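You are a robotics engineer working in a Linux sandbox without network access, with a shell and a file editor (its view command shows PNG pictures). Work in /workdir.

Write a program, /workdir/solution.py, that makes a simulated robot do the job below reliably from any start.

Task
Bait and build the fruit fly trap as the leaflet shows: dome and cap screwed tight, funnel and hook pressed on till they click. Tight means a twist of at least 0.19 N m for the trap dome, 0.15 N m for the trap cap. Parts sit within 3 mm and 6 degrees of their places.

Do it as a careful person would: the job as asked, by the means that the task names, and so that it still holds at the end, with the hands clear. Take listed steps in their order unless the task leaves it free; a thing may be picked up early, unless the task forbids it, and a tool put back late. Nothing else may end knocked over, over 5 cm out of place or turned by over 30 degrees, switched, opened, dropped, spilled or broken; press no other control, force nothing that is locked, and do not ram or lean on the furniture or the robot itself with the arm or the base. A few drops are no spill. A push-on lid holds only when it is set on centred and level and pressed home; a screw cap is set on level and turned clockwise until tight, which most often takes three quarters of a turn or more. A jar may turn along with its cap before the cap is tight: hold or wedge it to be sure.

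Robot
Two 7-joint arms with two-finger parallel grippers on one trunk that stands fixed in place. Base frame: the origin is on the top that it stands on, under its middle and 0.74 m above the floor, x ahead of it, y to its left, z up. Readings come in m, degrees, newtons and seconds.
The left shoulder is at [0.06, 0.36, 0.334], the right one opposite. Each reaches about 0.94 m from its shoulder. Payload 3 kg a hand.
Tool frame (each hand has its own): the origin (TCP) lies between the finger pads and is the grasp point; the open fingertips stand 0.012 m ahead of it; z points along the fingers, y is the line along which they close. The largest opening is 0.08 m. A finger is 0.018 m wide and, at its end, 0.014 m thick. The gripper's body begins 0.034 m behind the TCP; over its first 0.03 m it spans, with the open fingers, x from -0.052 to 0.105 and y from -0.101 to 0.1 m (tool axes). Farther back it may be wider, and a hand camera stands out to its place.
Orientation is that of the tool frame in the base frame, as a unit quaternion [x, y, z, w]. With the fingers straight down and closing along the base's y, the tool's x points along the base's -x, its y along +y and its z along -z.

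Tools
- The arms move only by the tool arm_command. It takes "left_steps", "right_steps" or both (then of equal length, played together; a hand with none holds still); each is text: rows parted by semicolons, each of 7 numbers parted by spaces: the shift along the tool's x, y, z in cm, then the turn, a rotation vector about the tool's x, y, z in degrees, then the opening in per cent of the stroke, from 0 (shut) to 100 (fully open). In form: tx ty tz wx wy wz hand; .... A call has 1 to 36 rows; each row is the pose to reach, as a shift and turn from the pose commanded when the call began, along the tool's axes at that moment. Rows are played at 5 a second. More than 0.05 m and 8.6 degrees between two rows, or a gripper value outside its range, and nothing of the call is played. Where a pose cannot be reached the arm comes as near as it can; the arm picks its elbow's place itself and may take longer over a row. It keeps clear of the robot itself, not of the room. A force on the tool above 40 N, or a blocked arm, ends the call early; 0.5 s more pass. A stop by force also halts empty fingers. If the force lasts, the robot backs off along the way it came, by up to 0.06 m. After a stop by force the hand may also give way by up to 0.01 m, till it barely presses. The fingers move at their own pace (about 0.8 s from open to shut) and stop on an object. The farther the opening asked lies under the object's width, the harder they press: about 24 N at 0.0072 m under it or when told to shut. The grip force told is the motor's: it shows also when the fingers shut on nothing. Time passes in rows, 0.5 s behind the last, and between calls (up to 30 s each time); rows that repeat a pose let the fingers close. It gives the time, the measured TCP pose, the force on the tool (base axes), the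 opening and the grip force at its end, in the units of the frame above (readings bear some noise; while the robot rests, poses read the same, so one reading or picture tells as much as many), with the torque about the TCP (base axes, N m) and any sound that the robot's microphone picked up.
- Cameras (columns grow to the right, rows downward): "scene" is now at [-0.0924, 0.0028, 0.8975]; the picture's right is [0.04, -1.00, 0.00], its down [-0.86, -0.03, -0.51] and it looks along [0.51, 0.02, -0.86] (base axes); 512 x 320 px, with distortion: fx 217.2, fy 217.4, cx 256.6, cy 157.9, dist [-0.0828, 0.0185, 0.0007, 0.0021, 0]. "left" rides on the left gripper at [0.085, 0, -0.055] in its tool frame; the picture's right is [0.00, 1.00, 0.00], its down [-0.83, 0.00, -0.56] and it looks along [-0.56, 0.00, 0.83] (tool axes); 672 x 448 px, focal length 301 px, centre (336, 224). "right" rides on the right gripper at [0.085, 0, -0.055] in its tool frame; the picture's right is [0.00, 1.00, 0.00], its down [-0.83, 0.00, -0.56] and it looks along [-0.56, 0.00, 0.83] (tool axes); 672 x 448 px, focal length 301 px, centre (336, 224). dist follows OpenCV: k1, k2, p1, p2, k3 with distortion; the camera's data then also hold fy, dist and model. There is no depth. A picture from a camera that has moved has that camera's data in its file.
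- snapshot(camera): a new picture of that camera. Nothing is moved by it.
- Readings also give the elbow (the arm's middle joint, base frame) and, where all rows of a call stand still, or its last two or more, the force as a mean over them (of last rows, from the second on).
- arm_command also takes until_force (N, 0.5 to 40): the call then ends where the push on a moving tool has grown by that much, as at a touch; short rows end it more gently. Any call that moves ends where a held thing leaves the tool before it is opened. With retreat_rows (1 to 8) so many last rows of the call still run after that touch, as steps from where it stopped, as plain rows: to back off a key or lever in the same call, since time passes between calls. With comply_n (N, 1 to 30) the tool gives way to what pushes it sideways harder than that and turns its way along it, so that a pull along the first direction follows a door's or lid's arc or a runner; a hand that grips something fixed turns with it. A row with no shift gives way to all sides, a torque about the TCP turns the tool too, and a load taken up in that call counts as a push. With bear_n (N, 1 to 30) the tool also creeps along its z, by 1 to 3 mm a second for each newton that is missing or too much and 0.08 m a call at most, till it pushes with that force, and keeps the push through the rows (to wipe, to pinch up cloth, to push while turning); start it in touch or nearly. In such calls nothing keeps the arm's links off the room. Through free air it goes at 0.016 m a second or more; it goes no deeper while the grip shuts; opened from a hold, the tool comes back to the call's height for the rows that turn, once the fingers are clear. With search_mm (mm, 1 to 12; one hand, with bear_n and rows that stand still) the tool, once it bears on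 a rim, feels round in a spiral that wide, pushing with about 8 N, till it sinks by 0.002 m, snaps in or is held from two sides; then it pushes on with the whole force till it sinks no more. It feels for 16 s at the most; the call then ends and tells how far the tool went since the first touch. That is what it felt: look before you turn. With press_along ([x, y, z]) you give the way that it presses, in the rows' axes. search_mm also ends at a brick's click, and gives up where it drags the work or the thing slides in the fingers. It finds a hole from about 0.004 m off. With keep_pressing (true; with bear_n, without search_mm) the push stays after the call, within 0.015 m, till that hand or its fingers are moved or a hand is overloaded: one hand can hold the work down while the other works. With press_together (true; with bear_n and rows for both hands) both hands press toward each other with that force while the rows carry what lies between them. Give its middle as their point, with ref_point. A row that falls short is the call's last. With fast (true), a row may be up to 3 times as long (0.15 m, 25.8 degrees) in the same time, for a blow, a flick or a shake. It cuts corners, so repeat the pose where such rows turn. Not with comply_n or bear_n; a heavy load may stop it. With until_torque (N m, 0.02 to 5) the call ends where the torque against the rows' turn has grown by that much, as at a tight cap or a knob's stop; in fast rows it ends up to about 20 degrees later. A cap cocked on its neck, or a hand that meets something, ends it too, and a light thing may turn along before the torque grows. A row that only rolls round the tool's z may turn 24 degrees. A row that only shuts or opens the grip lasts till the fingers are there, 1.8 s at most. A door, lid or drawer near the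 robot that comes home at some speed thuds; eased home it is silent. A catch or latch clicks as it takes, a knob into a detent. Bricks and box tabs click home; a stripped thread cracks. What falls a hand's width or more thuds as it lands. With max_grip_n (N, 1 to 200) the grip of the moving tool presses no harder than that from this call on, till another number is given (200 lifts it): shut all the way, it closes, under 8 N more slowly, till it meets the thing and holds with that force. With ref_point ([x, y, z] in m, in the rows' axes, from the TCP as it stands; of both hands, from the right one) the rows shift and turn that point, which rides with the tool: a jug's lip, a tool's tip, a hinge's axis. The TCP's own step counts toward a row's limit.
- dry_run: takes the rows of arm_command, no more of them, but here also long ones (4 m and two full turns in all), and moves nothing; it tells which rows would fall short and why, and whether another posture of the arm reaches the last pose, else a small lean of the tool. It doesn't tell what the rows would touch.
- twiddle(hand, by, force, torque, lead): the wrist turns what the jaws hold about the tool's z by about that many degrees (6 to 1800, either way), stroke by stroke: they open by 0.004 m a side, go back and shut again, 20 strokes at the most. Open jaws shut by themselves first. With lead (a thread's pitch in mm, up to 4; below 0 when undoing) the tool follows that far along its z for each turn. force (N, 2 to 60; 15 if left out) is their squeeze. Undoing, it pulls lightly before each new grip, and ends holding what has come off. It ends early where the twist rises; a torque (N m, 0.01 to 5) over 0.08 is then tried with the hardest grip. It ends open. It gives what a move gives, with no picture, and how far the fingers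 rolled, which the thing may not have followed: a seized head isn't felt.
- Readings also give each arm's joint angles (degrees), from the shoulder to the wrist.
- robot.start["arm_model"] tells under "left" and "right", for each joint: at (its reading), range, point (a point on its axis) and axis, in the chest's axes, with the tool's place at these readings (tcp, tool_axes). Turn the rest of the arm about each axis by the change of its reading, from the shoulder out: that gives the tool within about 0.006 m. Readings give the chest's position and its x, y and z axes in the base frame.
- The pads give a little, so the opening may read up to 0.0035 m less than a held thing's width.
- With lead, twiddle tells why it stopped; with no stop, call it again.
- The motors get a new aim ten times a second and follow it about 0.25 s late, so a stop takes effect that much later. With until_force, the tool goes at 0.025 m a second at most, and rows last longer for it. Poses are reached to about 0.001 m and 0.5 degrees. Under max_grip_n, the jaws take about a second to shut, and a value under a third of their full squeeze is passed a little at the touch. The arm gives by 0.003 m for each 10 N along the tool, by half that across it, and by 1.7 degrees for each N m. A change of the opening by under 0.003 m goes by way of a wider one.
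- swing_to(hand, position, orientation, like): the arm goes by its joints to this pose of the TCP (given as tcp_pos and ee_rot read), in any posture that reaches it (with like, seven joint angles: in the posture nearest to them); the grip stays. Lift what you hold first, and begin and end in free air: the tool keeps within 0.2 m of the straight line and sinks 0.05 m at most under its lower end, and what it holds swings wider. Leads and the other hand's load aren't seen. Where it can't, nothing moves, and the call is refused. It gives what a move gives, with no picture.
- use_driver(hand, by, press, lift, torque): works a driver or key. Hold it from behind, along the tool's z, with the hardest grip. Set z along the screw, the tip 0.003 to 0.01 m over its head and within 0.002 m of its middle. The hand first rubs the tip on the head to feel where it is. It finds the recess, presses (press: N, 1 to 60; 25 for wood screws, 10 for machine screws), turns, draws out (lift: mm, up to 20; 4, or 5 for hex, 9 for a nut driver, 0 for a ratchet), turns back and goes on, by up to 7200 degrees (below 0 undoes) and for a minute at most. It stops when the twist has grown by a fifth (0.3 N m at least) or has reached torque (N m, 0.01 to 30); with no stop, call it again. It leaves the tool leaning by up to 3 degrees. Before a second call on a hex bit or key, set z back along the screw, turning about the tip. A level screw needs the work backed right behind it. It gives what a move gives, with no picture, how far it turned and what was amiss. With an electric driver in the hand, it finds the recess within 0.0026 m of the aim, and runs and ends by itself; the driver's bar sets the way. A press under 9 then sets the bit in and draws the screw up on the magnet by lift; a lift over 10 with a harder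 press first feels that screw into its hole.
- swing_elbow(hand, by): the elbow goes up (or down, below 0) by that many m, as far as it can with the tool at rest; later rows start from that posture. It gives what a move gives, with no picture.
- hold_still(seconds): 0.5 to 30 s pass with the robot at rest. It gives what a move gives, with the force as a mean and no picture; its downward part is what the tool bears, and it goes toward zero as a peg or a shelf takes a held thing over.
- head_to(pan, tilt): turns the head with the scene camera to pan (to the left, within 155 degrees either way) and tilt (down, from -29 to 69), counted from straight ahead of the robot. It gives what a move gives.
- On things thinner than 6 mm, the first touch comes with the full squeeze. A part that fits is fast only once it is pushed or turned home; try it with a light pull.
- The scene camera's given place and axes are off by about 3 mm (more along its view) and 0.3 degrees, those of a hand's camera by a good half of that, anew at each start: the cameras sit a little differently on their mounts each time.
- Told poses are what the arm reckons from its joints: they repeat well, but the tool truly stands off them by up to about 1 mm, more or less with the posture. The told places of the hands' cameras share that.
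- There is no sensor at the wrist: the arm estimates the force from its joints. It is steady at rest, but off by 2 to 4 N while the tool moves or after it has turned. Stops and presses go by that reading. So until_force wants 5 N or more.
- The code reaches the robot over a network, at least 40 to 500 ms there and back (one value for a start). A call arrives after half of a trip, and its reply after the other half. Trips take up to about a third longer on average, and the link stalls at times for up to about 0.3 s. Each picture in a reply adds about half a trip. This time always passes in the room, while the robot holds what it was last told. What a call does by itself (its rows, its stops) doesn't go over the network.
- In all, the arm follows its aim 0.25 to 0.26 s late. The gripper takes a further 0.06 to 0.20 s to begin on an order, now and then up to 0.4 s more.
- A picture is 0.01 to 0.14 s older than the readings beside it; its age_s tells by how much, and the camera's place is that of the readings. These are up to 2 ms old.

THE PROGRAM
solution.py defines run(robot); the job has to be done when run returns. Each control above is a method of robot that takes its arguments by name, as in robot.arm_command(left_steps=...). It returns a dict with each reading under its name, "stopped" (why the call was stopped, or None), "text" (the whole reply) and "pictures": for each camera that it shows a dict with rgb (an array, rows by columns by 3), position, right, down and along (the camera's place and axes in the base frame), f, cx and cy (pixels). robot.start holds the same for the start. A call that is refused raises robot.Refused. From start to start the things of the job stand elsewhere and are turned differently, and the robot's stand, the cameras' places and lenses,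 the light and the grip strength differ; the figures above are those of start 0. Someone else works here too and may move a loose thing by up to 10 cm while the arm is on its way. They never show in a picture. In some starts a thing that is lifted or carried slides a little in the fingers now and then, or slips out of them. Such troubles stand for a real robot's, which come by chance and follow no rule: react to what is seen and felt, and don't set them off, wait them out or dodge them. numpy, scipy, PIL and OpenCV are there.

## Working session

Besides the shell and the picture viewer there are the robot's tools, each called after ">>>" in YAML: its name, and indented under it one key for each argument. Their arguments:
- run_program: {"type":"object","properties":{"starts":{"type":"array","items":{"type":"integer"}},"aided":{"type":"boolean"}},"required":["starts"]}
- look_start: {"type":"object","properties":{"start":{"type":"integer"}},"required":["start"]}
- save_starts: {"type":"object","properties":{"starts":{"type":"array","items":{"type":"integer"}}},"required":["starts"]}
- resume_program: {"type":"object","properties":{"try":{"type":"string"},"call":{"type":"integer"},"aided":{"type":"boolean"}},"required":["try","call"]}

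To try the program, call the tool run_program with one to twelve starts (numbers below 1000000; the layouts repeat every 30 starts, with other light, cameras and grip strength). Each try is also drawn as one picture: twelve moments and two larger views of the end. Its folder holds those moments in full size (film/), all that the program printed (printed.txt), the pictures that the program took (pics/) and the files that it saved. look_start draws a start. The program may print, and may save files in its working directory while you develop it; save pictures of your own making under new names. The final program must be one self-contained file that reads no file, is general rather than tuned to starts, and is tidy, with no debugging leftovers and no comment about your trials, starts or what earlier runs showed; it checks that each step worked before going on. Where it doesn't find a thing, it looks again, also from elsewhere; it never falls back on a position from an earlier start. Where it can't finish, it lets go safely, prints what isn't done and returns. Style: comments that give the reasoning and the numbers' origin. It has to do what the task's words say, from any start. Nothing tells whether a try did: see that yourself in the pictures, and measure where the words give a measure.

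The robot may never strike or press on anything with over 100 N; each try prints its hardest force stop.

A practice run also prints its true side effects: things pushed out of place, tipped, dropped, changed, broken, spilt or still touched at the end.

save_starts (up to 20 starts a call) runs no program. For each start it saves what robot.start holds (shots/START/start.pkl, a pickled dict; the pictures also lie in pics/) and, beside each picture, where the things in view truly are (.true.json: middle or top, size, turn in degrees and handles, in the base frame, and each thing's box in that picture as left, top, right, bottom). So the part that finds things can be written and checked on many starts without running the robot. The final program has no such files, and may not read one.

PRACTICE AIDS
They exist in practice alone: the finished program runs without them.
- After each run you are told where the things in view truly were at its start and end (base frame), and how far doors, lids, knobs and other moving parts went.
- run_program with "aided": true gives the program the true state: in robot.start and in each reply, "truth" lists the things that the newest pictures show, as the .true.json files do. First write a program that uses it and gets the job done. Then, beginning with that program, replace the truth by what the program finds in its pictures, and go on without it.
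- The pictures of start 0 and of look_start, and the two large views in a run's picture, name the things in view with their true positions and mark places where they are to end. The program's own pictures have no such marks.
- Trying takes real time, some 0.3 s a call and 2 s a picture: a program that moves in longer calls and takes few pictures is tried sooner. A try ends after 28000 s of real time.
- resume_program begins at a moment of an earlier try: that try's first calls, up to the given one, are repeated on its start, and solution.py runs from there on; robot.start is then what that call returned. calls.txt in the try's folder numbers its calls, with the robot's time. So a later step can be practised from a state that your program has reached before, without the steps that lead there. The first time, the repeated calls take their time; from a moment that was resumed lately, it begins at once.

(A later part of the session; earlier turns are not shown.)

```bash
cd /workdir; ls; wc -l src/*.py; cat src/60_job.py
```

```text
__pycache__
dev
pics
runs
shots
solution.py
src
start0
  103 src/10_head.py
  142 src/20_shapes.py
  346 src/30_vision.py
  171 src/40_hand.py
   93 src/50_bench.py
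  669 src/60_job.py
 1524 total


# ----------------------------------------------------------------- the job

@dataclass(frozen=True)
class Step:
    """One picture of the leaflet. Lengths in m; heights in the trap count from the bowl's foot."""
    shape: Shape
    guides: tuple           # the parts whose axis it has to meet
    mouth: float            # where its foot meets their rim
    seat: float             # where its foot belongs
    release: float          # where its foot is when the way down ends
    grip: float             # the pads' middle over its foot, when it stands
    width: float            # its width there
    waist: tuple            # the same two for taking it from the side
    spare: float = 20 * MM  # how much wider the fingers open in the trap
    pitch: float = 0        # the tool's slant, in degrees
    squeeze: float = 22     # N; at this the pads slip at about 0.5 N m, which spares the threads
    clicks: bool = False
    thread: float = 0       # how far it sinks in a turn
    torque: float = 0       # N m that the task calls tight

    @property
    def inside(self):
        """Below this its foot has passed the rim. Pushing on the rim, the hand reads up to 2.5 mm low."""
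        return max(self.mouth - 4 * MM, self.release + 1.4 * MM)


def in_mm(*values):
    return tuple(v * MM for v in values)


STEPS = (
    # Opened any wider, the fingers would touch the bowl's rim.
    Step(FUNNEL, (BOWL,), *in_mm(28, 18, 18, 11, 40.4), in_mm(8, 40.4), spare=6 * MM, clicks=True),
    # The well is so near the wall that the fingers have to slant in and may barely open.
    Step(TABLET, (BOWL,), *in_mm(10, 4, 7.5, 18.5, 18), in_mm(11, 18), spare=2.6 * MM, pitch=20, squeeze=14),
    Step(DOME, (BOWL,), *in_mm(50, 42, 45, 76, 37.8), in_mm(79, 37.8), thread=4 * MM, torque=0.19),
    Step(BASKET, (DOME,), *in_mm(130, 92, 93, 50, 29.2), in_mm(25, 28.8)),
    # It is let go when the fingertips are 2 mm over the basket, and slides down the rest.
    Step(STICK, (BASKET,), *in_mm(142, 96, 111, 41, 21), in_mm(32, 21)),
    Step(CAP, (DOME, BASKET), *in_mm(130, 120, 124.4, 16, 44.6), in_mm(14, 44.6), thread=3.5 * MM, torque=0.15),
    # By the top of its bow, which then lies in the grooves of the pads.
    Step(HOOK, (CAP,), *in_mm(158, 148, 148, 76, 5), in_mm(24, 13.8), spare=50 * MM, clicks=True),
)
WELL_PLACE = np.array(in_mm(-36, 0, 4))     # in the bowl, which shares the board's axes
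SEEN = 0.48     # parts rate 0.55 and more where they are, and look-alikes about 0.3
GLIMPSED = 0.3  # enough in the trap, whose shade halves the contrast and which holds no look-alikes


class Looker:
    """Keeps track of where things are, with the camera of the hand that is at work."""

    def __init__(self, robot):
        self.sounds = []
        self.hands = [Hand(robot, side, self.sounds) for side in ("left", "right")]
        self.hand = None        # the one at work; the other is parked
        self.bench = None
        self.trap_views = None  # the working hand's last pictures of the trap, while nothing has touched it
        self.built = [BOWL]     # the parts that make up the trap so far

    def fits(self, tool, opening, *ignored):
        """The room round the working hand in that pose; below zero if its arm cannot take the pose."""
        hand = self.hand
        if abs(hand.twist(tool)) > 145 or hand.strain(tool(-0.2 * Z)) > 0.16:
            return -1
        return self.bench.room(tool(hand_points(opening)), *ignored)

    def employ(self, place):
        """Give the work to the hand that reaches the place best, and park the other."""
        best = min(self.hands, key=lambda hand: hand.strain(place) + 0.05 * (hand is not self.hand))
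        if best is not self.hand:
            self.park(next(hand for hand in self.hands if hand is not best))
            self.hand, self.trap_views = best, None
        if not best.calibrated:
            self.calibrate()

    def park(self, hand):
        if hand.wound_up:
            hand.withdraw()
        self.bench.travel(hand, Pose((0.38, 0.68 * hand.sign, 0.34), attitude(0)))

    def peer(self, point, distance, sides, pitch=10):
        """Pictures of the point by the working hand, from each side (in degrees) near which it finds room."""
        for side in sides:
            hand = self.hand
            yaw = hand.easy_yaw(point) + side * hand.sign
            for lean, extra, more in product((0, -25, 25), (0, 0.04, 0.08, 0.14), (0, 25, -25, 50, -50, 80, -80)):
                pose = hand.vantage(point, distance + extra, yaw + more, pitch + lean)
                if self.fits(pose, hand.gap) > 12 * MM and hand.reaches(pose):
                    self.bench.travel(hand, pose)
                    yield hand.look()
                    break

    def circle(self, point, distance, sides, pitch=10):
        """The same, where it takes two sides at least to tell the depth."""
        views = list(self.peer(point, distance, sides, pitch))
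        if len(views) < 2:
            raise Cramped("there is no room to look from")
        return views

    def survey(self):
        """Both hands look down on the table in front of the robot, till the bowl is found."""
        for hand in self.hands:     # first up, since a hand may start right over the leaflet
            hand.move(hand.aim.at_height(0.35))
            hand.move(Pose((0.42, 0.24 * hand.sign, 0.35), attitude(0)))
        for y, z, pitch in ((0.24, 0.26, 20), (0.18, 0.33, 10), (0.4, 0.33, 25)):
            views = []
            for hand in self.hands:
                hand.move(Pose((0.4, y * hand.sign, z), attitude(0, pitch)))
                views.append(hand.look())
            table = lattice(0.04, (X, 0.2), (Y, 0.6)) + 0.38 * X
            rating, bowl = max((scan(view, BOWL, table) for view in views), key=rating_of)
            if rating > SEEN:
                break
        else:
            raise Mishap("the bowl is nowhere to be seen")
        bench = self.bench = Bench(Pose(bowl.p))
        for shape in (step.shape for step in STEPS):
            rating, pose = max((scan(view, shape, bench.spots(0.04, -0.02)) for view in views), key=rating_of)
            DEBUG("survey", shape, rating, pose)
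            if rating > SEEN:
                bench.things[shape] = pose
                if shape in HOLDERS:
                    bench.things[HOLDERS[shape]] = Pose(flat(pose.p) + Z * BOARD)

    def calibrate(self):
        """Three pictures round the bowl give the camera's true place, the bowl's, and its well's side."""
        bench = self.bench
        bowl, others = bench.things[BOWL], bench.others(BOWL, FIXTURE)
        views = self.circle(bowl(BOWL.middle), 0.17, (-90, 0, 90), 0)
        poses = [home_in([view], BOWL, bowl, (X, Y, Z), 8 * MM, (*LEVEL, slide(Z)), others)[1] for view in views]
        self.hand.mount, bowl = calibrate(views, BOWL, poses, others)
        self.hand.calibrated, self.trap_views = True, None if DOME in self.built else views
        bench.things[BOWL] = bench.things[FIXTURE] = bowl
        if self.built == [BOWL]:
            bench.frame = Pose(flat(bowl.p), well_side(views, bowl))

    def inspect(self, shape, expected, reach=3 * MM):
        """Measure a part in the trap from two sides, near where it is expected: (rating, pose)."""
        bench, others = self.bench, self.bench.others(shape, FIXTURE)
        if shape is TABLET:     # the bowl's wall hides it from one side
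            views = self.circle(expected(Z * shape.height), 0.15, (110, 0, -110))
            return home_in(views, FACE, expected, (X, Y, Z), reach, (*LEVEL, slide(Z)), others)
        if self.trap_views is None:
            top = max([expected.p[2] + shape.height] + [bench.things[part].p[2] + part.height for part in self.built])
            self.trap_views = self.circle(bench.things[BOWL].at_height(top - 0.02).p, 0.16, (45, 125))
        return fit_free(self.trap_views, shape, expected, reach, others)

    def find_seat(self, step):
        """The pose that the part has to take, from the parts that guide it as the working hand sees them.

        Each arm is off by up to 1 mm in its own way, and the bowl has that much play in its fixture.
        """
        places = []
        for guide in step.guides:
            rating, pose = self.inspect(guide, self.bench.things[guide])
            DEBUG("guide", guide, rating, pose)
            if rating > 0.2 and pose.tilt < 6:
                places.append(pose(Z * (BOARD + step.mouth - pose.p[2])))
        bowl = self.bench.things[BOWL]
        if not places and length(flat(self.bench.things[step.shape].p - bowl.p)) < 0.02:
            places = [bowl.p]       # the part itself covers them
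        if not places:
            raise Mishap(f"the {step.guides[0].name} is not seen in its place")
        return self.seat(step, np.mean(places, 0))

    def seat(self, step, axis):
        """The part's pose in the finished trap, whose axis goes through that point."""
        seat = Pose(flat(axis) + Z * (BOARD + step.seat), self.bench.frame.R)
        if step.shape is HOOK:      # its bow in line with the bowl's lugs, as the leaflet draws it
            return seat @ Pose(R=turn(Z, 90))
        return seat @ Pose(flat(WELL_PLACE)) if step.shape is TABLET else seat

    def seated(self, step, seat):
        """The part's pose if it is seen upright in its seat, all the way down or not; else None."""
        self.bench.things[step.shape] = seat
        rating, pose = self.inspect(step.shape, seat, 6 * MM)
        DEBUG("seated", step.shape, rating, pose, (pose.p - seat.p) / MM, pose.tilt)
        # The loose parts have up to 2.5 mm of play in their seats, and the measure adds to that.
        if rating > GLIMPSED and length(flat(pose(step.shape.middle) - seat.p)) < 4.5 * MM and pose.tilt < 7:
            return pose
        return None

    def follow(self, view, *skipped):
        """Someone may have moved any loose part: keep up with those that stood in this picture."""
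        bench = self.bench
        for shape, pose in bench.others(*self.built, FIXTURE, *HOLDERS.values(), *skipped):
            others = bench.others(shape, FIXTURE)
            if view.sees(pose(shape.corners)).all() and scan(view, shape, [pose.p], True, others)[0] < 0.25:
                rating, now = scan(view, shape, pose.p + lattice(0.04, (X, 0.12), (Y, 0.12)), True, others)
                DEBUG("follow", shape, rating, now)
                if rating > SEEN:
                    bench.things[shape] = now

    def guesses(self, shape, last):
        """Places where the part's middle may be: where it was, round about there, and all over the table."""
        bench = self.bench
        if last[2] < BOARD + shape.height:
            yield last
        stations = sorted(bench.frame(lattice(0.2, (Y, 0.4))), key=lambda point: length(point - last))
        for point in [flat(last), *stations]:
            self.employ(point)
            spots = [spot for spot in bench.spots(0.04, 0.08) if length(spot - point) < 0.24]
            for view in self.peer(point, 0.33, (90, 0, -90), 20):
                for standing in (True, False):
                    rating, pose = scan(view, shape, spots, standing, bench.others(shape, FIXTURE))
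                    DEBUG("scan", shape, rating, pose, standing)
                    if rating > 0.8 * SEEN:
                        yield pose(shape.middle)
                        spots = [spot for spot in spots if length(flat(spot - pose(shape.middle))) > 0.03]

    def measure(self, shape, middle):
        """Look for the part at that place, from three sides: (rating, pose)."""
        bench = self.bench
        bench.things[shape] = Pose(middle - shape.middle)   # so that the hand keeps clear of it
        self.employ(middle)
        views = self.circle(middle, 0.13 + 1.5 * shape.radius, (90, 0, -90))
        rating, pose = locate(views, shape, middle, bench.level(middle), bench.others(shape, FIXTURE))
        DEBUG("measure", shape, rating, pose, heading(pose.R[:, 0]))
        if shape.reversible and pose.tilt > 90:
            pose = pose.turned(turn(pose.R[:, 0], 180), pose(shape.middle))
        return rating, pose

    def find_in_trap(self, step, seat):
        """The part's pose if it is in its seat or caught on the rim of that; else None."""
        shape = step.shape
        self.employ(seat.p)
        rim = self.bench.things[UNSEEN[shape]] = seat.at_height(BOARD + step.mouth)
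        pose = self.seated(step, seat)
        if pose and pose.p[2] - BOARD < step.release + 2 * MM:
            return pose
        matches = self.inspect(shape, seat, 6 * MM), self.measure(shape, rim(shape.middle) - 4 * MM * Z)
        rating, pose = max(matches, key=rating_of)
        return pose if rating > GLIMPSED and pose.p[2] > seat.p[2] - 6 * MM else None

    def find(self, step):
        """The pose of a part that is not, or may not be, where it was."""
        shape, bench = step.shape, self.bench
        last = bench.things.get(shape, bench.things[BOWL])(shape.middle)
        seat = self.seat(step, bench.things[BOWL].p)
        if length(flat(last - seat.p)) < 0.04 and (pose := self.find_in_trap(step, seat)):
            return pose
        for middle in self.guesses(shape, last):
            with suppress(Cramped):
                rating, pose = self.measure(shape, middle)
                if rating > SEEN:
                    return pose
        raise Lost(f"the {shape.name} is nowhere to be seen")


def well_side(views, bowl):
    """The bowl's axes, from where on its floor the ring of the well shows."""
    def support(yaw):
        pose = bowl @ Pose(R=turn(Z, yaw)) @ Pose(WELL_PLACE)
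        drawn = [(view, view.draw(WELL, pose, [(BOWL, bowl)])) for view in views]
        return np.concatenate([edginess(view.contrast(view.project(d.points), d.normals, 1.2))
                               for view, d in drawn if len(d.points)] + [np.zeros(10)]).mean()

    yaw = max(range(0, 360, 3), key=support)
    yaw = max(yaw + np.arange(-2, 2.1, 0.4), key=support)
    DEBUG("well", yaw, support(yaw))
    return turn(Z, yaw)


@dataclass
class Grasp:
    tool: Pose
    width: float        # the part's, between the pads
    cost: float         # how much room (m) it is worth to do without this grasp
    opening: float = 0


class Handler(Looker):
    """Takes parts, carries them and lowers them."""

    def direct_grasps(self, step, pose, seat):
        """The grasps with which the part can go straight into its seat."""
        if step.shape is HOOK:      # it has room all round up there, so it may be held from any side
            for tool, width, hold in self.cross_grasps(step, pose):
                seated = seat @ hold.inverse()
                if self.fits(seated, width + 20 * MM, HOOK, CAP) > 5 * MM and self.hand.reaches(seated):
< truncated lines 299-393 >
...learly higher.
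        """
        hand, shape = self.hand, self.hand.load
        views = [hand.look()]
        tool = views[0].tool
        x, y, z = tool.R.T
        taken = tool @ hand.hold
        if shape is TABLET:     # its speckles blur its edges, but they show any slide: 0.9 without, 0.35 with
            DEBUG("held", shape, views[0].likeness(hand.grasp_view, shape, taken), taken, [0, 0, 0])
            if views[0].likeness(hand.grasp_view, shape, taken) < 0.6:
                raise Mishap("it has slid in the fingers")
            return
        fits = [(0, home_in(views, shape, taken, (X, Y), MM, LEVEL))]
        slides = [slide(x), slide(y), slide(z)]
        for angles, motions in (((0,), slides), (range(-32, 33, 4), slides + [swivel(y, tool(Z * PAD))])):
            poses = [taken.turned(turn(y, degrees), tool(Z * PAD)) for degrees in angles]
            rough = ranked(views, shape, poses, (x, z), 11 * MM, 1.2 * MM)[0][1]
            match = home_in(views, shape, rough, (x, y, z), MM, motions)
            swivelled = angle(match[1].axis, taken.axis)
            fits.append((0.04 + min(0.02 * swivelled, 0.04 + 0.005 * swivelled), match))
        rating, pose = max(fits, key=lambda fit: fit[1][0] - fit[0])[1]
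        DEBUG("held", shape, rating, pose, (pose.p - taken.p) / MM, [round(float(f[1][0]), 2) for f in fits])
        if rating < 0.2:
            raise Mishap("it is not seen in the fingers as it was taken")
        hand.hold = tool.inverse() @ pose

    def foot(self):
        """The height of the held part's foot over the board."""
        return self.hand.pose(self.hand.hold.p)[2] - BOARD

    def tool_for(self, step, seat):
        """The tool's pose that brings the held part upright to its seat."""
        hand = self.hand
        if step.shape is HOOK:
            return seat @ hand.hold.inverse()
        if step.shape is TABLET:    # half of its play in the well keeps the fingers 1 mm off the funnel
            R, seat = attitude(heading(seat.R[:, 0]), step.pitch), seat @ Pose(-0.8 * MM * X)
        else:       # as it is held, if the wrist can then still turn a quarter clockwise
            easy = hand.easy_yaw(seat.p)
            R = attitude(easy + np.clip(wrap(heading(hand.aim.R[:, 1]) - 90 - easy), -40 if step.thread else -130, 130))
            R = turn_onto(R @ hand.hold.axis, Z) @ R
        return Pose(seat.p - R @ hand.hold.p, R)

    def insert(self, step, seat):
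        """Lower the held part past the rim of its seat.

        If it lands on the rim, it is lifted and tried round about; dragging it there could tip the trap,
        which only stands in its fixture.
        """
        hand = self.hand
        above = Z * (max(step.mouth, 54 * MM) + 14 * MM - step.seat)    # the funnel's top is at 54 mm
        self.bench.travel(hand, self.tool_for(step, seat) + above)
        self.check_hold()
        self.trap_views, heard = None, len(self.sounds)
        hand.move_exactly(self.tool_for(step, seat) + above)
        entry = Z * (step.mouth + 3 * MM - step.seat)
        if hand.feel(entry - above, 9) and self.foot() > step.mouth + 4 * MM:
            raise Mishap("it meets something over its place")

        def is_in():
            return "snap" in self.sounds[heard:] or self.foot() < step.inside

        for offset in [np.zeros(3), *ring(1.1 * MM, 0, 6), *ring(2.2 * MM, 0, 10)]:
            hand.move_exactly(self.tool_for(step, seat) + entry + offset, 0.008)
            touched = hand.feel(Z * (step.release - self.foot()))
            if not touched and not is_in():     # rubbing has held the arm back
                hand.feel(Z * (step.release - self.foot()))
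            DEBUG("down", touched, self.foot() / MM)
            if not is_in() and not offset.any() and step.shape is not TABLET:   # the bowl's wall hides that
                self.check_hold()
            if is_in():
                return
            hand.move(hand.aim + Z * (step.mouth + 2 * MM - self.foot()), 0.008)
        raise Mishap("it does not go in")

    def let_go(self, opening):
        """Open, and draw back half way between straight up and along the fingers, clear of both sides."""
        hand = self.hand
        if hand.load:
            self.bench.things[hand.load] = hand.pose @ hand.hold
        hand.open(opening)
        hand.move(hand.aim + 0.05 * unit(Z - hand.aim.axis), 0.008)
        hand.move(hand.aim + Z * 0.02)
        hand.open(STROKE)

    def put_down(self, step):
        """Put the held part on a free spot of the board, as upright as the grasp allows."""
        shape, hand, bench = step.shape, self.hand, self.bench
        with suppress(Mishap):      # then the guarded way down has to find the board
            self.check_hold()
        low = setting_down(shape, hand.hold)
        lean = (low @ hand.hold).tilt
        around = np.vstack([ring(shape.radius, BOARD + z, 12) for z in (0.005, 0.03)] + [Z * 0.015])

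        def awkward(spot):
            """There is most room 0.2 m to either side of the trap, a little away from the arms' feet."""
            x, y, _ = bench.frame.local(spot)
            return np.hypot(x - 0.04, abs(y) - 0.2) + 0.2 * length(spot - hand.aim.p) + hand.strain(spot)

        spots = sorted((spot for spot in bench.spots(0.03, -0.06) if bench.room(spot + around) > 25 * MM), key=awkward)
        options = []
        for spot, yaw in product(spots[:40], range(0, 360, 20)):
            tool = Pose(spot, turn(Z, yaw)) @ low
            room = min(self.fits(tool + back * unit(Z - tool.axis), hand.gap + 0.03) for back in (0, 0.05))
            if room > 8 * MM:
                if lean > 20:   # it may well lie down again, and then wants room for a slanting grasp
                    way = heading((tool @ hand.hold).axis)
                    slants = attitude(way + 180, -32), attitude(way, 48)
                    room = min(room, max(-0.02, *(self.fits(Pose(spot + 0.025 * Z, R), STROKE) for R in slants)))
                effort = abs(hand.twist(tool)) * 0.05 * MM + 0.1 * (awkward(spot) + hand.strain(tool(-0.2 * Z)))
                options.append((min(room, 25 * MM) - effort, tool))
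        tools = [tool for _, tool in sorted(options, key=rating_of, reverse=True)]
        tool = next((tool for tool in tools[:10] + tools[10::5] if hand.reaches(tool)), None)
        if tool is None:
            raise Mishap("there is no free place to put it down")
        DEBUG("put", tool, heading(tool.R[:, 1]) - 90, lean)
        bench.travel(hand, tool + Z * 0.03)
        hand.feel(-Z * 0.0305, 6)
        self.let_go(hand.gap + 0.03)


def setting_down(shape, hold):
    """The tool's pose that puts a held part on the board at the origin, as upright as the hand's bulk allows."""
    upright = np.degrees(np.arctan2(hold.axis[0], -hold.axis[2]))
    points = hand_points(2 * shape.radius)
    if shape is HOOK or abs(hold.axis[1]) > 0.7:    # it cannot stand, or is held by its ends
        upright = 0
    for pitch in np.linspace(np.clip(upright, -60, 70), 0, 20):
        tool = shape.resting(attitude(0, pitch) @ hold.R, np.zeros(3)) @ hold.inverse()
        if tool(points)[:, 2].min() > BOARD + 1.5 * MM:
            break
    return tool + Z * max(BOARD + MM - tool(points)[:, 2].min(), 0)


class Builder(Handler):
    """Works through the leaflet."""

    def __init__(self, robot):
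        super().__init__(robot)
        self.troubles = Mishap, robot.Refused

    def clicked(self):
        return self.sounds[-1:] == ["snap"]

    def press(self, step):
        """Push till the click is heard; about 5 N do it. The arm gives by 0.3 mm for each newton."""
        for force in (12, 20, 30):
            self.hand.feel(Z * (step.seat - force * 0.4 * MM - self.foot()), force)
            DEBUG("press", self.foot() / MM, self.clicked())
            if self.clicked():
                return
        raise Mishap("no click was heard")

    def screw(self, step, seat):
        """Turn clockwise, stroke by stroke, till the part twice holds more torque than the task asks for.

        The torque reading has an unknown offset that changes whenever the arm moves. Opening the fingers
        does not move it, so the drop in the reading then is the torque that the part was holding.
        """
        hand = self.hand
        rise = np.clip(self.foot() + MM, step.seat, step.release) - step.seat
        start = Pose(seat.p + Z * (rise + step.grip + PAD), attitude(heading(hand.aim.R[:, 1]) - 90))
        full = 360 * rise / step.thread
        self.bench.things[step.shape] = seat
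        turned, proofs = 0, 0
        while turned < full + 400:      # finding the thread's start may take a turn
            stroke = 95 if turned < full else 25 if proofs else 50
            sink = step.thread * (min(turned + stroke, full) - min(turned, full)) / 360
            shares = np.linspace(0, 1, 13 if stroke > 25 else 7)[1:]
            poses = [hand.aim.turned(turn(Z, -stroke * s), seat.p) + -Z * sink * s for s in shares]
            hand.play(poses, **({} if turned else {"bear_n": 4}))      # the push starts the thread
            turned += stroke
            held = hand.torque()
            hand.open(step.width + 14 * MM)
            held -= hand.torque()
            DEBUG("screw", turned, held)
            proofs += turned > full and held > step.torque + 0.07      # the margin is that difference's noise
            if proofs == 2:
                return
            hand.move(start + -Z * step.thread * min(turned, full) / 360)
            hand.close(step.squeeze)
            hand.load, hand.hold = step.shape, hand.pose.inverse() @ seat
        raise Mishap("it does not get tight")

    def attempt(self, step):
        """Go on with a step from where its part is. False if that only moved it to a better place."""
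        shape, bench = step.shape, self.bench
        pose = bench.things[shape]
        self.employ(pose.p)
        hand, seat = self.hand, self.find_seat(step)
        placed = length(flat(pose(shape.middle) - seat.p)) < 4.5 * MM and pose.tilt < 7
        placed = placed and pose.p[2] - BOARD < max(step.release + 2 * MM, step.seat + 5 * MM * step.clicks)
        if not placed:
            grasp = self.choose(shape, self.direct_grasps(step, pose, seat))
            detour = None if grasp else self.choose(shape, self.detour_grasps(step, pose))
            if not grasp and not detour:
                raise Mishap("the hand has no room to take it")
            self.take(step, grasp or detour)
            self.lift()
            if detour:
                self.put_down(step)
                return False
            self.insert(step, seat)
        elif step.clicks or step.thread:
            # Flat on the hook's bow, to either side of the tablet, or ready for a clockwise stroke.
            yaw = heading((pose if shape is HOOK else seat).R[:, 0]) if step.clicks else hand.easy_yaw(seat.p) + 40
            yaw += 180 * (abs(wrap(yaw - hand.easy_yaw(seat.p))) > 90)
            tool = Pose(flat(seat.p) + Z * (pose.p[2] + step.grip + PAD), attitude(yaw))
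            self.take(step, Grasp(tool, step.width, 0, step.width + step.spare))
            self.trap_views = None
        if step.clicks:
            self.press(step)
        if step.thread:
            self.screw(step, seat)
        if step.clicks or step.thread or not placed:
            self.let_go(step.width + step.spare)
        pose = self.seated(step, seat)
        # A quarter turn short leaves a thread 0.9 mm high; if it was tightened anew, that was the measure's error.
        if pose is None or pose.p[2] - seat.p[2] > (0.9 * MM if step.thread and not placed else 3.5 * MM):
            raise Mishap("it is not seen down in its place")
        if step.clicks and not self.clicked():
            raise Mishap("it was heard to come off again")
        return True

    def recover(self, step):
        """Get the working hand empty and clear, and note where its part was last."""
        hand, bench = self.hand, self.bench
        self.trap_views = None
        if hand is None:
            return
        if hand.load and hand.still_holds():
            if length(flat(hand.pose(hand.hold.p) - bench.frame.p)) < 5 * MM and self.foot() < step.inside:
                self.let_go(step.width + step.spare)    # it may be fast there, and would lift the trap
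            else:
                bench.things.pop(hand.load, None)
                hand.move(hand.aim + Z * 0.02, 0.007)
                self.put_down(step)
        else:
            if hand.load:
                bench.things[hand.load], hand.load = hand.pose @ hand.hold, None
            with suppress(Mishap):      # as far as the arm gets
                hand.move(hand.aim + Z * np.clip(0.3 - hand.aim.p[2], 0, 0.07), 0.01)
            hand.open(STROKE)

    def fit(self, step, unsure=False):
        """One step of the leaflet. After a mishap it goes on from wherever the part then is."""
        name = step.shape.name
        if step.clicks:
            self.sounds.clear()
        # One picture may show the hook's bow edge-on, so its turn is always measured from several sides.
        unsure, upset = unsure or step.shape is HOOK or step.shape not in self.bench.things, False
        for again in range(12):
            try:
                if upset:
                    self.recover(step)
                if self.hand and (again or self.hand.wound_up):
                    self.hand.withdraw()
                if unsure:
                    self.bench.things[step.shape] = self.find(step)
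                    self.bench.things.pop(UNSEEN[step.shape], None)
                if self.attempt(step):
                    print(f"The {name} is in place.")
                    self.built.append(step.shape)
                    DEBUG("joints", self.hand.side, self.hand.read("joint angles"))
                    return
                unsure, upset = True, False
            except self.troubles as trouble:
                print(f"The {name}: {trouble}.")
                unsure = upset = True
        raise Lost(f"the {name} did not get into its place")

    def build(self):
        try:
            self.survey()
            for step in STEPS:
                self.fit(step)
                if step.shape is TABLET and not self.clicked():     # a finger has knocked the funnel loose
                    self.built = [BOWL]
                    for earlier in STEPS[:2]:
                        self.fit(earlier, unsure=True)
            print("The trap is baited and built.")
        except (Lost, *self.troubles) as trouble:
            left = [step for step in STEPS if step.shape not in self.built]
            print(f"Stopping, as {trouble}. Not done: {', '.join(step.shape.name for step in left)}.")
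            with suppress(*self.troubles):
                self.recover(left[0])
        if self.hand:
            with suppress(*self.troubles):
                self.park(self.hand)


def run(robot):
    Builder(robot).build()
```

```bash
cd /workdir; cat src/10_head.py src/20_shapes.py
```

```text
"""Bait and build the fruit fly trap."""
import re
from contextlib import suppress
from dataclasses import dataclass, replace
from itertools import product

import cv2
import numpy as np
from scipy.ndimage import distance_transform_edt, median_filter
from scipy.optimize import least_squares
from scipy.spatial import ConvexHull
from scipy.spatial.distance import cdist
from scipy.spatial.transform import Rotation

MM = 0.001
X, Y, Z = np.eye(3)
BOARD = 8 * MM          # the board's top over the table


# ---------------------------------------------------------------- geometry

def unit(v):
    return v / np.maximum(np.linalg.norm(v, axis=-1, keepdims=True), 1e-12)


def flat(v):
    """The level part of a vector."""
    return np.asarray(v) * (1, 1, 0)


def length(v):
    return float(np.linalg.norm(v))


def heading(v):
    return float(np.degrees(np.arctan2(v[1], v[0])))


def wrap(degrees):
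    return (degrees + 180) % 360 - 180


def turn(axis, degrees):
    return Rotation.from_rotvec(np.asarray(axis) * degrees, degrees=True).as_matrix()


def turn_vector(R):
    return Rotation.from_matrix(R).as_rotvec(degrees=True)


def angle(a, b):
    return float(np.degrees(np.arctan2(length(np.cross(a, b)), np.dot(a, b))))


def turn_onto(a, b):
    """The smallest turn that lays direction a on direction b."""
    return turn(unit(np.cross(a, b)), angle(a, b))


def lattice(step, *spans):
    """All shifts on a grid, for spans given as (direction, reach either way)."""
    shifts = np.zeros((1, 3))
    for direction, reach in spans:
        n = int(np.ceil(reach / step))
        line = np.outer(np.arange(-n, n + 1) * step, direction)
        shifts = (shifts[:, None] + line).reshape(-1, 3)
    return shifts


class Pose:
    """A frame: origin p and axes R (as columns)."""

    def __init__(self, p=(0, 0, 0), R=np.eye(3)):
        self.p, self.R = np.array(p, float), np.array(R, float)

    def __matmul__(self, other):
        return Pose(self(other.p), self.R @ other.R)

    def __call__(self, points):
        return np.asarray(points) @ self.R.T + self.p

    def __add__(self, shift):
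        return Pose(self.p + shift, self.R)

    def local(self, points):
        return (np.asarray(points) - self.p) @ self.R

    def inverse(self):
        return Pose(-self.p @ self.R, self.R.T)

    def at_height(self, z):
        return self + Z * (z - self.p[2])

    def turned(self, R, pivot):
        return Pose(pivot + R @ (self.p - pivot), R @ self.R)

    @property
    def axis(self):
        return self.R[:, 2]

    @property
    def tilt(self):
        return angle(self.axis, Z)


# ------------------------------------------------------------------ shapes

class Shape:
    """A turned part: its half section as (radius, height over its foot) in mm.

    The hook also has a wire, given by its middle line in the part's x-z plane.
    """
    CELL, MARGIN = 0.25 * MM, 40 * MM
    WIRE = 2.5 * MM     # the wire's radius

    def __init__(self, name, colour, section, wire=(), reversible=False):
        self.name, self.colour = name, colour
        self.section = np.array(section, float) * MM
        self.wire = np.array([(x, 0, z) for x, z in wire], float).reshape(-1, 3) * MM
        self.radius = max([self.section[:, 0].max(), *(np.abs(self.wire[:, 0]) + self.WIRE)])
        self.height = max([self.section[:, 1].max(), *(self.wire[:, 2] + self.WIRE)])
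        self.middle = Z * self.height / 2
        self.reversible = reversible        # alike at both ends
        # The distance from its surface, on a grid over radius and height; below zero inside.
        cells = np.round((self.section + (0, self.MARGIN)) / self.CELL).astype(np.int32)
        solid = np.zeros(cells.max(0)[::-1] + round(self.MARGIN / self.CELL), np.uint8)
        cv2.fillPoly(solid, [cells], 1)
        self.field = (distance_transform_edt(1 - solid) - distance_transform_edt(solid)) * self.CELL
        self.corners = np.vstack([ring(r, z, 24) for r, z in self.section]
                                 + [self.wire + s * self.WIRE * d for s in (-1, 1) for d in (X, Y, Z)])

    def rests(self, standing):
        """The ways it can stand, or else lie, on a level surface, 20 degrees apart."""
        if len(self.wire):      # it lies on its body and on either side of its bow
            leans = [np.eye(3)] if standing else [turn(Y, 95) @ turn(Z, roll) for roll in (-90, 90)]
            return [turn(Z, yaw) @ lean for lean in leans for yaw in range(0, 360, 20)]
        if standing:
            return [np.eye(3)]
        hull = self.section[ConvexHull(self.section).vertices]
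        tilts = [90 - np.degrees(np.arctan2(r1 - r0, z1 - z0))
                 for (r0, z0), (r1, z1) in zip(hull, np.roll(hull, -1, 0)) if z1 - z0 > 11 * MM]
        yaws = range(0, 180 if self.reversible else 360, 20)
        upside_down = [] if self.reversible else [turn(Y, 180)]
        return [turn(Z, yaw) @ turn(Y, tilt) for tilt in tilts for yaw in yaws] + upside_down

    def leans(self):
        """The ways it may lean on something: any, about 22 degrees apart; the long hook only a little."""
        if len(self.wire):
            return ([turn(way, 18) @ R for R in self.rests(True) for way in ring(1, 0, 8)]
                    + [turn(R[:, 0], lean) @ R for R in self.rests(False) for lean in (-18, 18)])
        return [turn(Z, yaw) @ turn(Y, tilt) for tilt in range(0, 91 if self.reversible else 181, 22)
                for yaw in np.arange(0, 360, 22 / max(np.sin(np.radians(tilt)), 0.05))]

    def resting(self, R, spot, level=BOARD):
        """Its pose when turned by R with its middle over the spot, touching the surface."""
        pose = Pose(flat(spot - R @ self.middle), R)
        if len(self.wire) and pose.tilt < 1:    # the hook's holder keeps it 2 mm clear of the board
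            level += 2 * MM
        return pose + Z * (level - pose(self.corners)[:, 2].min())

    def depth(self, points):
        """How far points (in the part's frame) lie inside its turned body; below zero outside."""
        rows, cols = self.field.shape
        col = np.minimum(np.hypot(points[..., 0], points[..., 1]) / self.CELL + 0.5, cols - 1)
        row = np.clip((points[..., 2] + self.MARGIN) / self.CELL + 0.5, 0, rows - 1)
        return -self.field[row.astype(int), col.astype(int)]

    def distance(self, points):
        """From the nearest of these points to the part, up to MARGIN."""
        nearest = -self.depth(points).max()
        if len(self.wire):
            nearest = min(nearest, cdist(points, self.wire[::3]).min() - self.WIRE)
        return nearest

    def hides(self, points, eye):
        """Which points this part hides from the eye (all in the part's frame)."""
        if self.colour == "clear":
            return np.zeros(len(points), bool)
        rays = unit(eye - points)
        size = np.hypot(self.radius, self.height / 2)
        entry = np.maximum(((self.middle - points) * rays).sum(1) - size, 0)
        steps = entry[:, None] + np.arange(0, 2 * size, 1.2 * MM)
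        # Half a millimetre of grace, so that an edge does not hide itself.
        return (self.depth(points[:, None] + steps[..., None] * rays[:, None]) > 0.6 * MM).any(1)

    def edges(self, eye, spacing):
        """Points and tangents of the creases and outlines that the eye sees."""
        points, tangents = [], []
        away, bearing = np.hypot(*eye[:2]) + 1e-9, np.arctan2(eye[1], eye[0])
        for (r0, z0), (r1, z1) in zip(self.section, np.roll(self.section, -1, 0)):
            if r0 > 0:
                circle = ring(r0, z0, int(np.clip(2 * np.pi * r0 / spacing, 10, 90)))
                points.append(circle)
                tangents.append(np.cross(Z, circle))
            if abs(z1 - z0) > MM and min(r0, r1) > 0:
                # A cone's outline runs where its surface is edge-on to the eye.
                cosine = (r0 + (r1 - r0) * (eye[2] - z0) / (z1 - z0)) / away
                count = int(np.ceil(abs(z1 - z0) / spacing))
                share = (np.arange(count)[:, None] + 0.5) / count
                for side in (-1, 1) if abs(cosine) < 1 else ():
                    a = bearing + side * np.arccos(cosine)
                    out = np.array([np.cos(a), np.sin(a), 0])
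                    line = (r1 - r0) * out + (z1 - z0) * Z
                    points.append(r0 * out + z0 * Z + share * line)
                    tangents.append(np.tile(line, (count, 1)))
        if len(self.wire):
            along = np.gradient(self.wire, axis=0)
            across = unit(np.cross(along, eye - self.wire)) * self.WIRE
            points += [self.wire + across, self.wire - across]
            tangents += [along, along]
        points, tangents = np.vstack(points), unit(np.vstack(tangents))
        seen = ~self.hides(points, eye)
        return points[seen], tangents[seen]


def ring(radius, height, count):
    a = np.arange(count) * 2 * np.pi / count
    return np.stack([radius * np.cos(a), radius * np.sin(a), np.full(count, height)], 1)


def hook_wire():
    """Up from the body, slantwise out to the bow, and round the bow to its open end."""
    a = np.radians(np.arange(230, -41, -6))
    bow = np.stack([16 * np.cos(a), 63 + 16 * np.sin(a)], 1)
    return np.vstack([np.linspace((0, 32), (0, 42), 6), np.linspace((0, 42), bow[0], 8)[1:-1], bow])


# The sections are measured from close pictures of the parts.
BOWL = Shape("bowl", "yellow", [
    (13.7, 0), (54.5, 0), (54.5, 42), (52, 42), (52, 50), (49.4, 50), (49.4, 40), (51.7, 40), (51.7, 4),
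    (20.3, 4), (20.3, 18), (16.9, 18), (16.9, 28), (13.7, 28)])
FUNNEL = Shape("funnel", "black", [(17.5, 0), (20.2, 0), (20.2, 13.4), (10.8, 36), (7.7, 36), (17.5, 12)])
TABLET = Shape("tablet", "speckled", [(0, 0), (8.1, 0), (9, 1), (9, 17), (8.1, 18), (0, 18)], reversible=True)
DOME = Shape("dome", "clear", [
    (52.5, 1), (55.8, 0), (55.9, 8.7), (52, 8.8), (50.9, 43.9), (18.9, 64), (18.9, 87.8), (16, 87.8), (15.4, 64)])
BASKET = Shape("basket", "green", [
    (0, 0), (13.3, 0), (14.4, 1.5), (14.4, 38), (18.3, 38), (18.3, 40), (14.6, 40), (14.6, 50), (12.3, 50),
    (11.3, 49), (11.3, 4), (0, 4)])
STICK = Shape("stick", "red", [(0, 0), (9.2, 0), (10.5, 1.5), (10.5, 43.5), (9, 45), (0, 45)], reversible=True)
CAP = Shape("cap", "green", [
    (19.5, 0), (22.3, 0), (22.4, 24.5), (20.7, 26), (7.8, 26), (7.8, 38), (5.1, 38), (3.7, 36.8), (3.7, 23),
    (19.5, 23)])
HOOK = Shape("hook", "black", [(0, 0), (3.4, 0), (3.4, 10), (6.9, 10), (6.9, 29), (3, 32), (0, 32)], hook_wire())
FACE = Shape("tablet", "speckled", [(0, 17.5), (8.1, 17.5), (8.1, 18), (0, 18)])    # all that is lit in the well
WELL = Shape("well", "yellow", [(10.5, 0), (12.7, 0), (12.7, 6), (10.5, 6)])
```

```bash
cd /workdir; sed -n 296,398p src/60_job.py
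```

```text
        if abs(pose.tilt - 90) < 15 and step.shape.height < 0.06:   # by its two ends, just to move it
            middle = pose(step.shape.middle) + Z * (PAD + 2 * MM)
            for yaw in heading(pose.axis) + np.array([-90, 90]):
                yield Grasp(Pose(middle, attitude(yaw)), step.shape.height, 70 * MM)

    def cross_grasps(self, step, pose):
        """All grasps across the part's axis that keep the hand off the board: (tool, width, hold)."""
        shape, level = step.shape, self.bench.level(pose.p)
        ends = [pose] + [pose.turned(turn(pose.R[:, 0], 180), pose(shape.middle))] * shape.reversible
        across = unit(np.cross(Z, pose.axis)) if 7 < pose.tilt < 173 else pose.R[:, 1]
        (height, width), rolls = step.waist, range(0, 360, 10)
        if shape is HOOK and pose.tilt < 30:
            (height, width), rolls, across = (step.grip, step.width), (0, 180), pose.R[:, 1]
        for end, roll, pitch in product(ends, rolls, range(-48, 65, 16)):
            y = turn(pose.axis, roll) @ across
            if abs(y[2]) > 0.45:
                continue
            z = unit(y * y[2] - Z)
            R = turn(y, pitch) @ np.transpose([np.cross(y, z), y, z])
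            # The axis passes 4 mm beside the pads' middle, where their two grooves cross.
            beside = np.cross(y, end.axis) * np.clip(3 * np.cross(y, end.axis) @ R[:, 2], -1, 1)
            tool = Pose(end(Z * height) - PAD * R[:, 2] - 4 * MM * beside, R)
            lift = max(level + 1.5 * MM - tool(hand_points(width + 20 * MM))[:, 2].min(), 0)
            if lift < 3.5 * MM:
                yield tool + Z * lift, width, (tool + Z * lift).inverse() @ end

    def choose(self, shape, grasps):
        """The best of the grasps that the hand has room to come down to, or None."""
        hand, pose, options = self.hand, self.bench.things[shape], []
        for grasp, spare in product(grasps, in_mm(30, 12, 6, 3)):
            opening = grasp.width + spare
            way = [grasp.tool + Z * up for up in (0, 0.012, 0.03)]
            room = min(self.fits(tool, opening, shape) for tool in way)
            beside = (shape.distance(pose.local(tool(hand_points(opening)))) for tool in way)
            if room > 0.5 * MM and min(beside) > min(2 * MM, spare / 3):
                merit = min(room, 12 * MM) + 5 * min(room, 4 * MM) + spare / 4 - grasp.cost
                options.append((merit, replace(grasp, opening=opening)))
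        options = [grasp for _, grasp in sorted(options, key=rating_of, reverse=True)]
        return next((grasp for grasp in options[:40] if hand.reaches(grasp.tool)), None)

    def take(self, step, grasp):
        """Grip the part. It is looked at from above and again between the fingers, as it may be moved any time."""
        shape, hand, bench = step.shape, self.hand, self.bench
        pose, others = bench.things[shape], bench.others(shape, FIXTURE)
        clear = pose(shape.corners)[:, 2].max() + 22 * MM - grasp.tool.p[2]
        hand.open(grasp.opening)
        bench.travel(hand, grasp.tool + Z * (clear + 0.03))
        view = hand.look()
        rating, seen = home_in([view], shape, pose, (X, Y), 10 * MM, LEVEL, others)
        DEBUG("over", shape, rating, seen, "yaw", heading(grasp.tool.R[:, 1]) - 90, "pitch", np.degrees(np.arcsin(grasp.tool.R[2, 0])), grasp.opening / MM)
        if rating < 0.7 * SEEN:
            raise Mishap("it is not where it was")
        bench.things[shape], tool = seen, grasp.tool + (seen.p - pose.p)
        before = bench.room(grasp.tool(hand_points(grasp.opening)), shape)
        self.follow(view, shape)
        if bench.room(tool(hand_points(grasp.opening)), shape) < min(before - 1.5 * MM, 4 * MM):
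            raise Mishap("something stands in the hand's way")
        hand.move_exactly(tool + Z * clear)
        if hand.feel(-Z * clear, 9) and hand.pose.p[2] > tool.p[2] + 1.5 * MM:
            raise Mishap("the fingers met something on their way down")
        view = hand.look()
        rating, pose = home_in([view], shape, seen, (X, Y), 4 * MM, LEVEL, others)
        DEBUG("at", shape, rating, pose, (pose.p - seen.p) / MM)
        if rating < 0.25 or length(pose.p - seen.p) > 3 * MM:
            raise Mishap("it is not between the fingers")
        hand.close(step.squeeze)
        DEBUG("gap", (hand.gap - grasp.width) / MM)
        if not -4.2 * MM < hand.gap - grasp.width < 2 * MM:     # the pads and their grooves give a little
            hand.open(grasp.opening)
            raise Mishap("the fingers did not close on it")
        hand.load, hand.hold, hand.grasp_view = shape, view.tool.inverse() @ pose, view
        hand.hold += -Y * hand.hold(shape.middle)[1]    # the fingers have centred it

    def lift(self):
        """Slowly and straight up, out of a holder if the part is in one."""
        self.bench.things.pop(self.hand.load)
        self.hand.move(self.hand.aim + Z * 0.02, 0.007)

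    def check_hold(self):
        """See how the part sits in the fingers now: as it was taken, slid, or also swivelled between the pads.

        A freer fit always rates a little higher, so it is believed only if it rates clearly higher.
        """
        hand, shape = self.hand, self.hand.load
        views = [hand.look()]
        tool = views[0].tool
        x, y, z = tool.R.T
        taken = tool @ hand.hold
        if shape is TABLET:     # its speckles blur its edges, but they show any slide: 0.9 without, 0.35 with
            DEBUG("held", shape, views[0].likeness(hand.grasp_view, shape, taken), taken, [0, 0, 0])
            if views[0].likeness(hand.grasp_view, shape, taken) < 0.6:
                raise Mishap("it has slid in the fingers")
            return
        fits = [(0, home_in(views, shape, taken, (X, Y), MM, LEVEL))]
        slides = [slide(x), slide(y), slide(z)]
        for angles, motions in (((0,), slides), (range(-32, 33, 4), slides + [swivel(y, tool(Z * PAD))])):
            poses = [taken.turned(turn(y, degrees), tool(Z * PAD)) for degrees in angles]
            rough = ranked(views, shape, poses, (x, z), 11 * MM, 1.2 * MM)[0][1]
            match = home_in(views, shape, rough, (x, y, z), MM, motions)
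            swivelled = angle(match[1].axis, taken.axis)
            fits.append((0.04 + min(0.02 * swivelled, 0.04 + 0.005 * swivelled), match))
        rating, pose = max(fits, key=lambda fit: fit[1][0] - fit[0])[1]
        DEBUG("held", shape, rating, pose, (pose.p - taken.p) / MM, [round(float(f[1][0]), 2) for f in fits])
```

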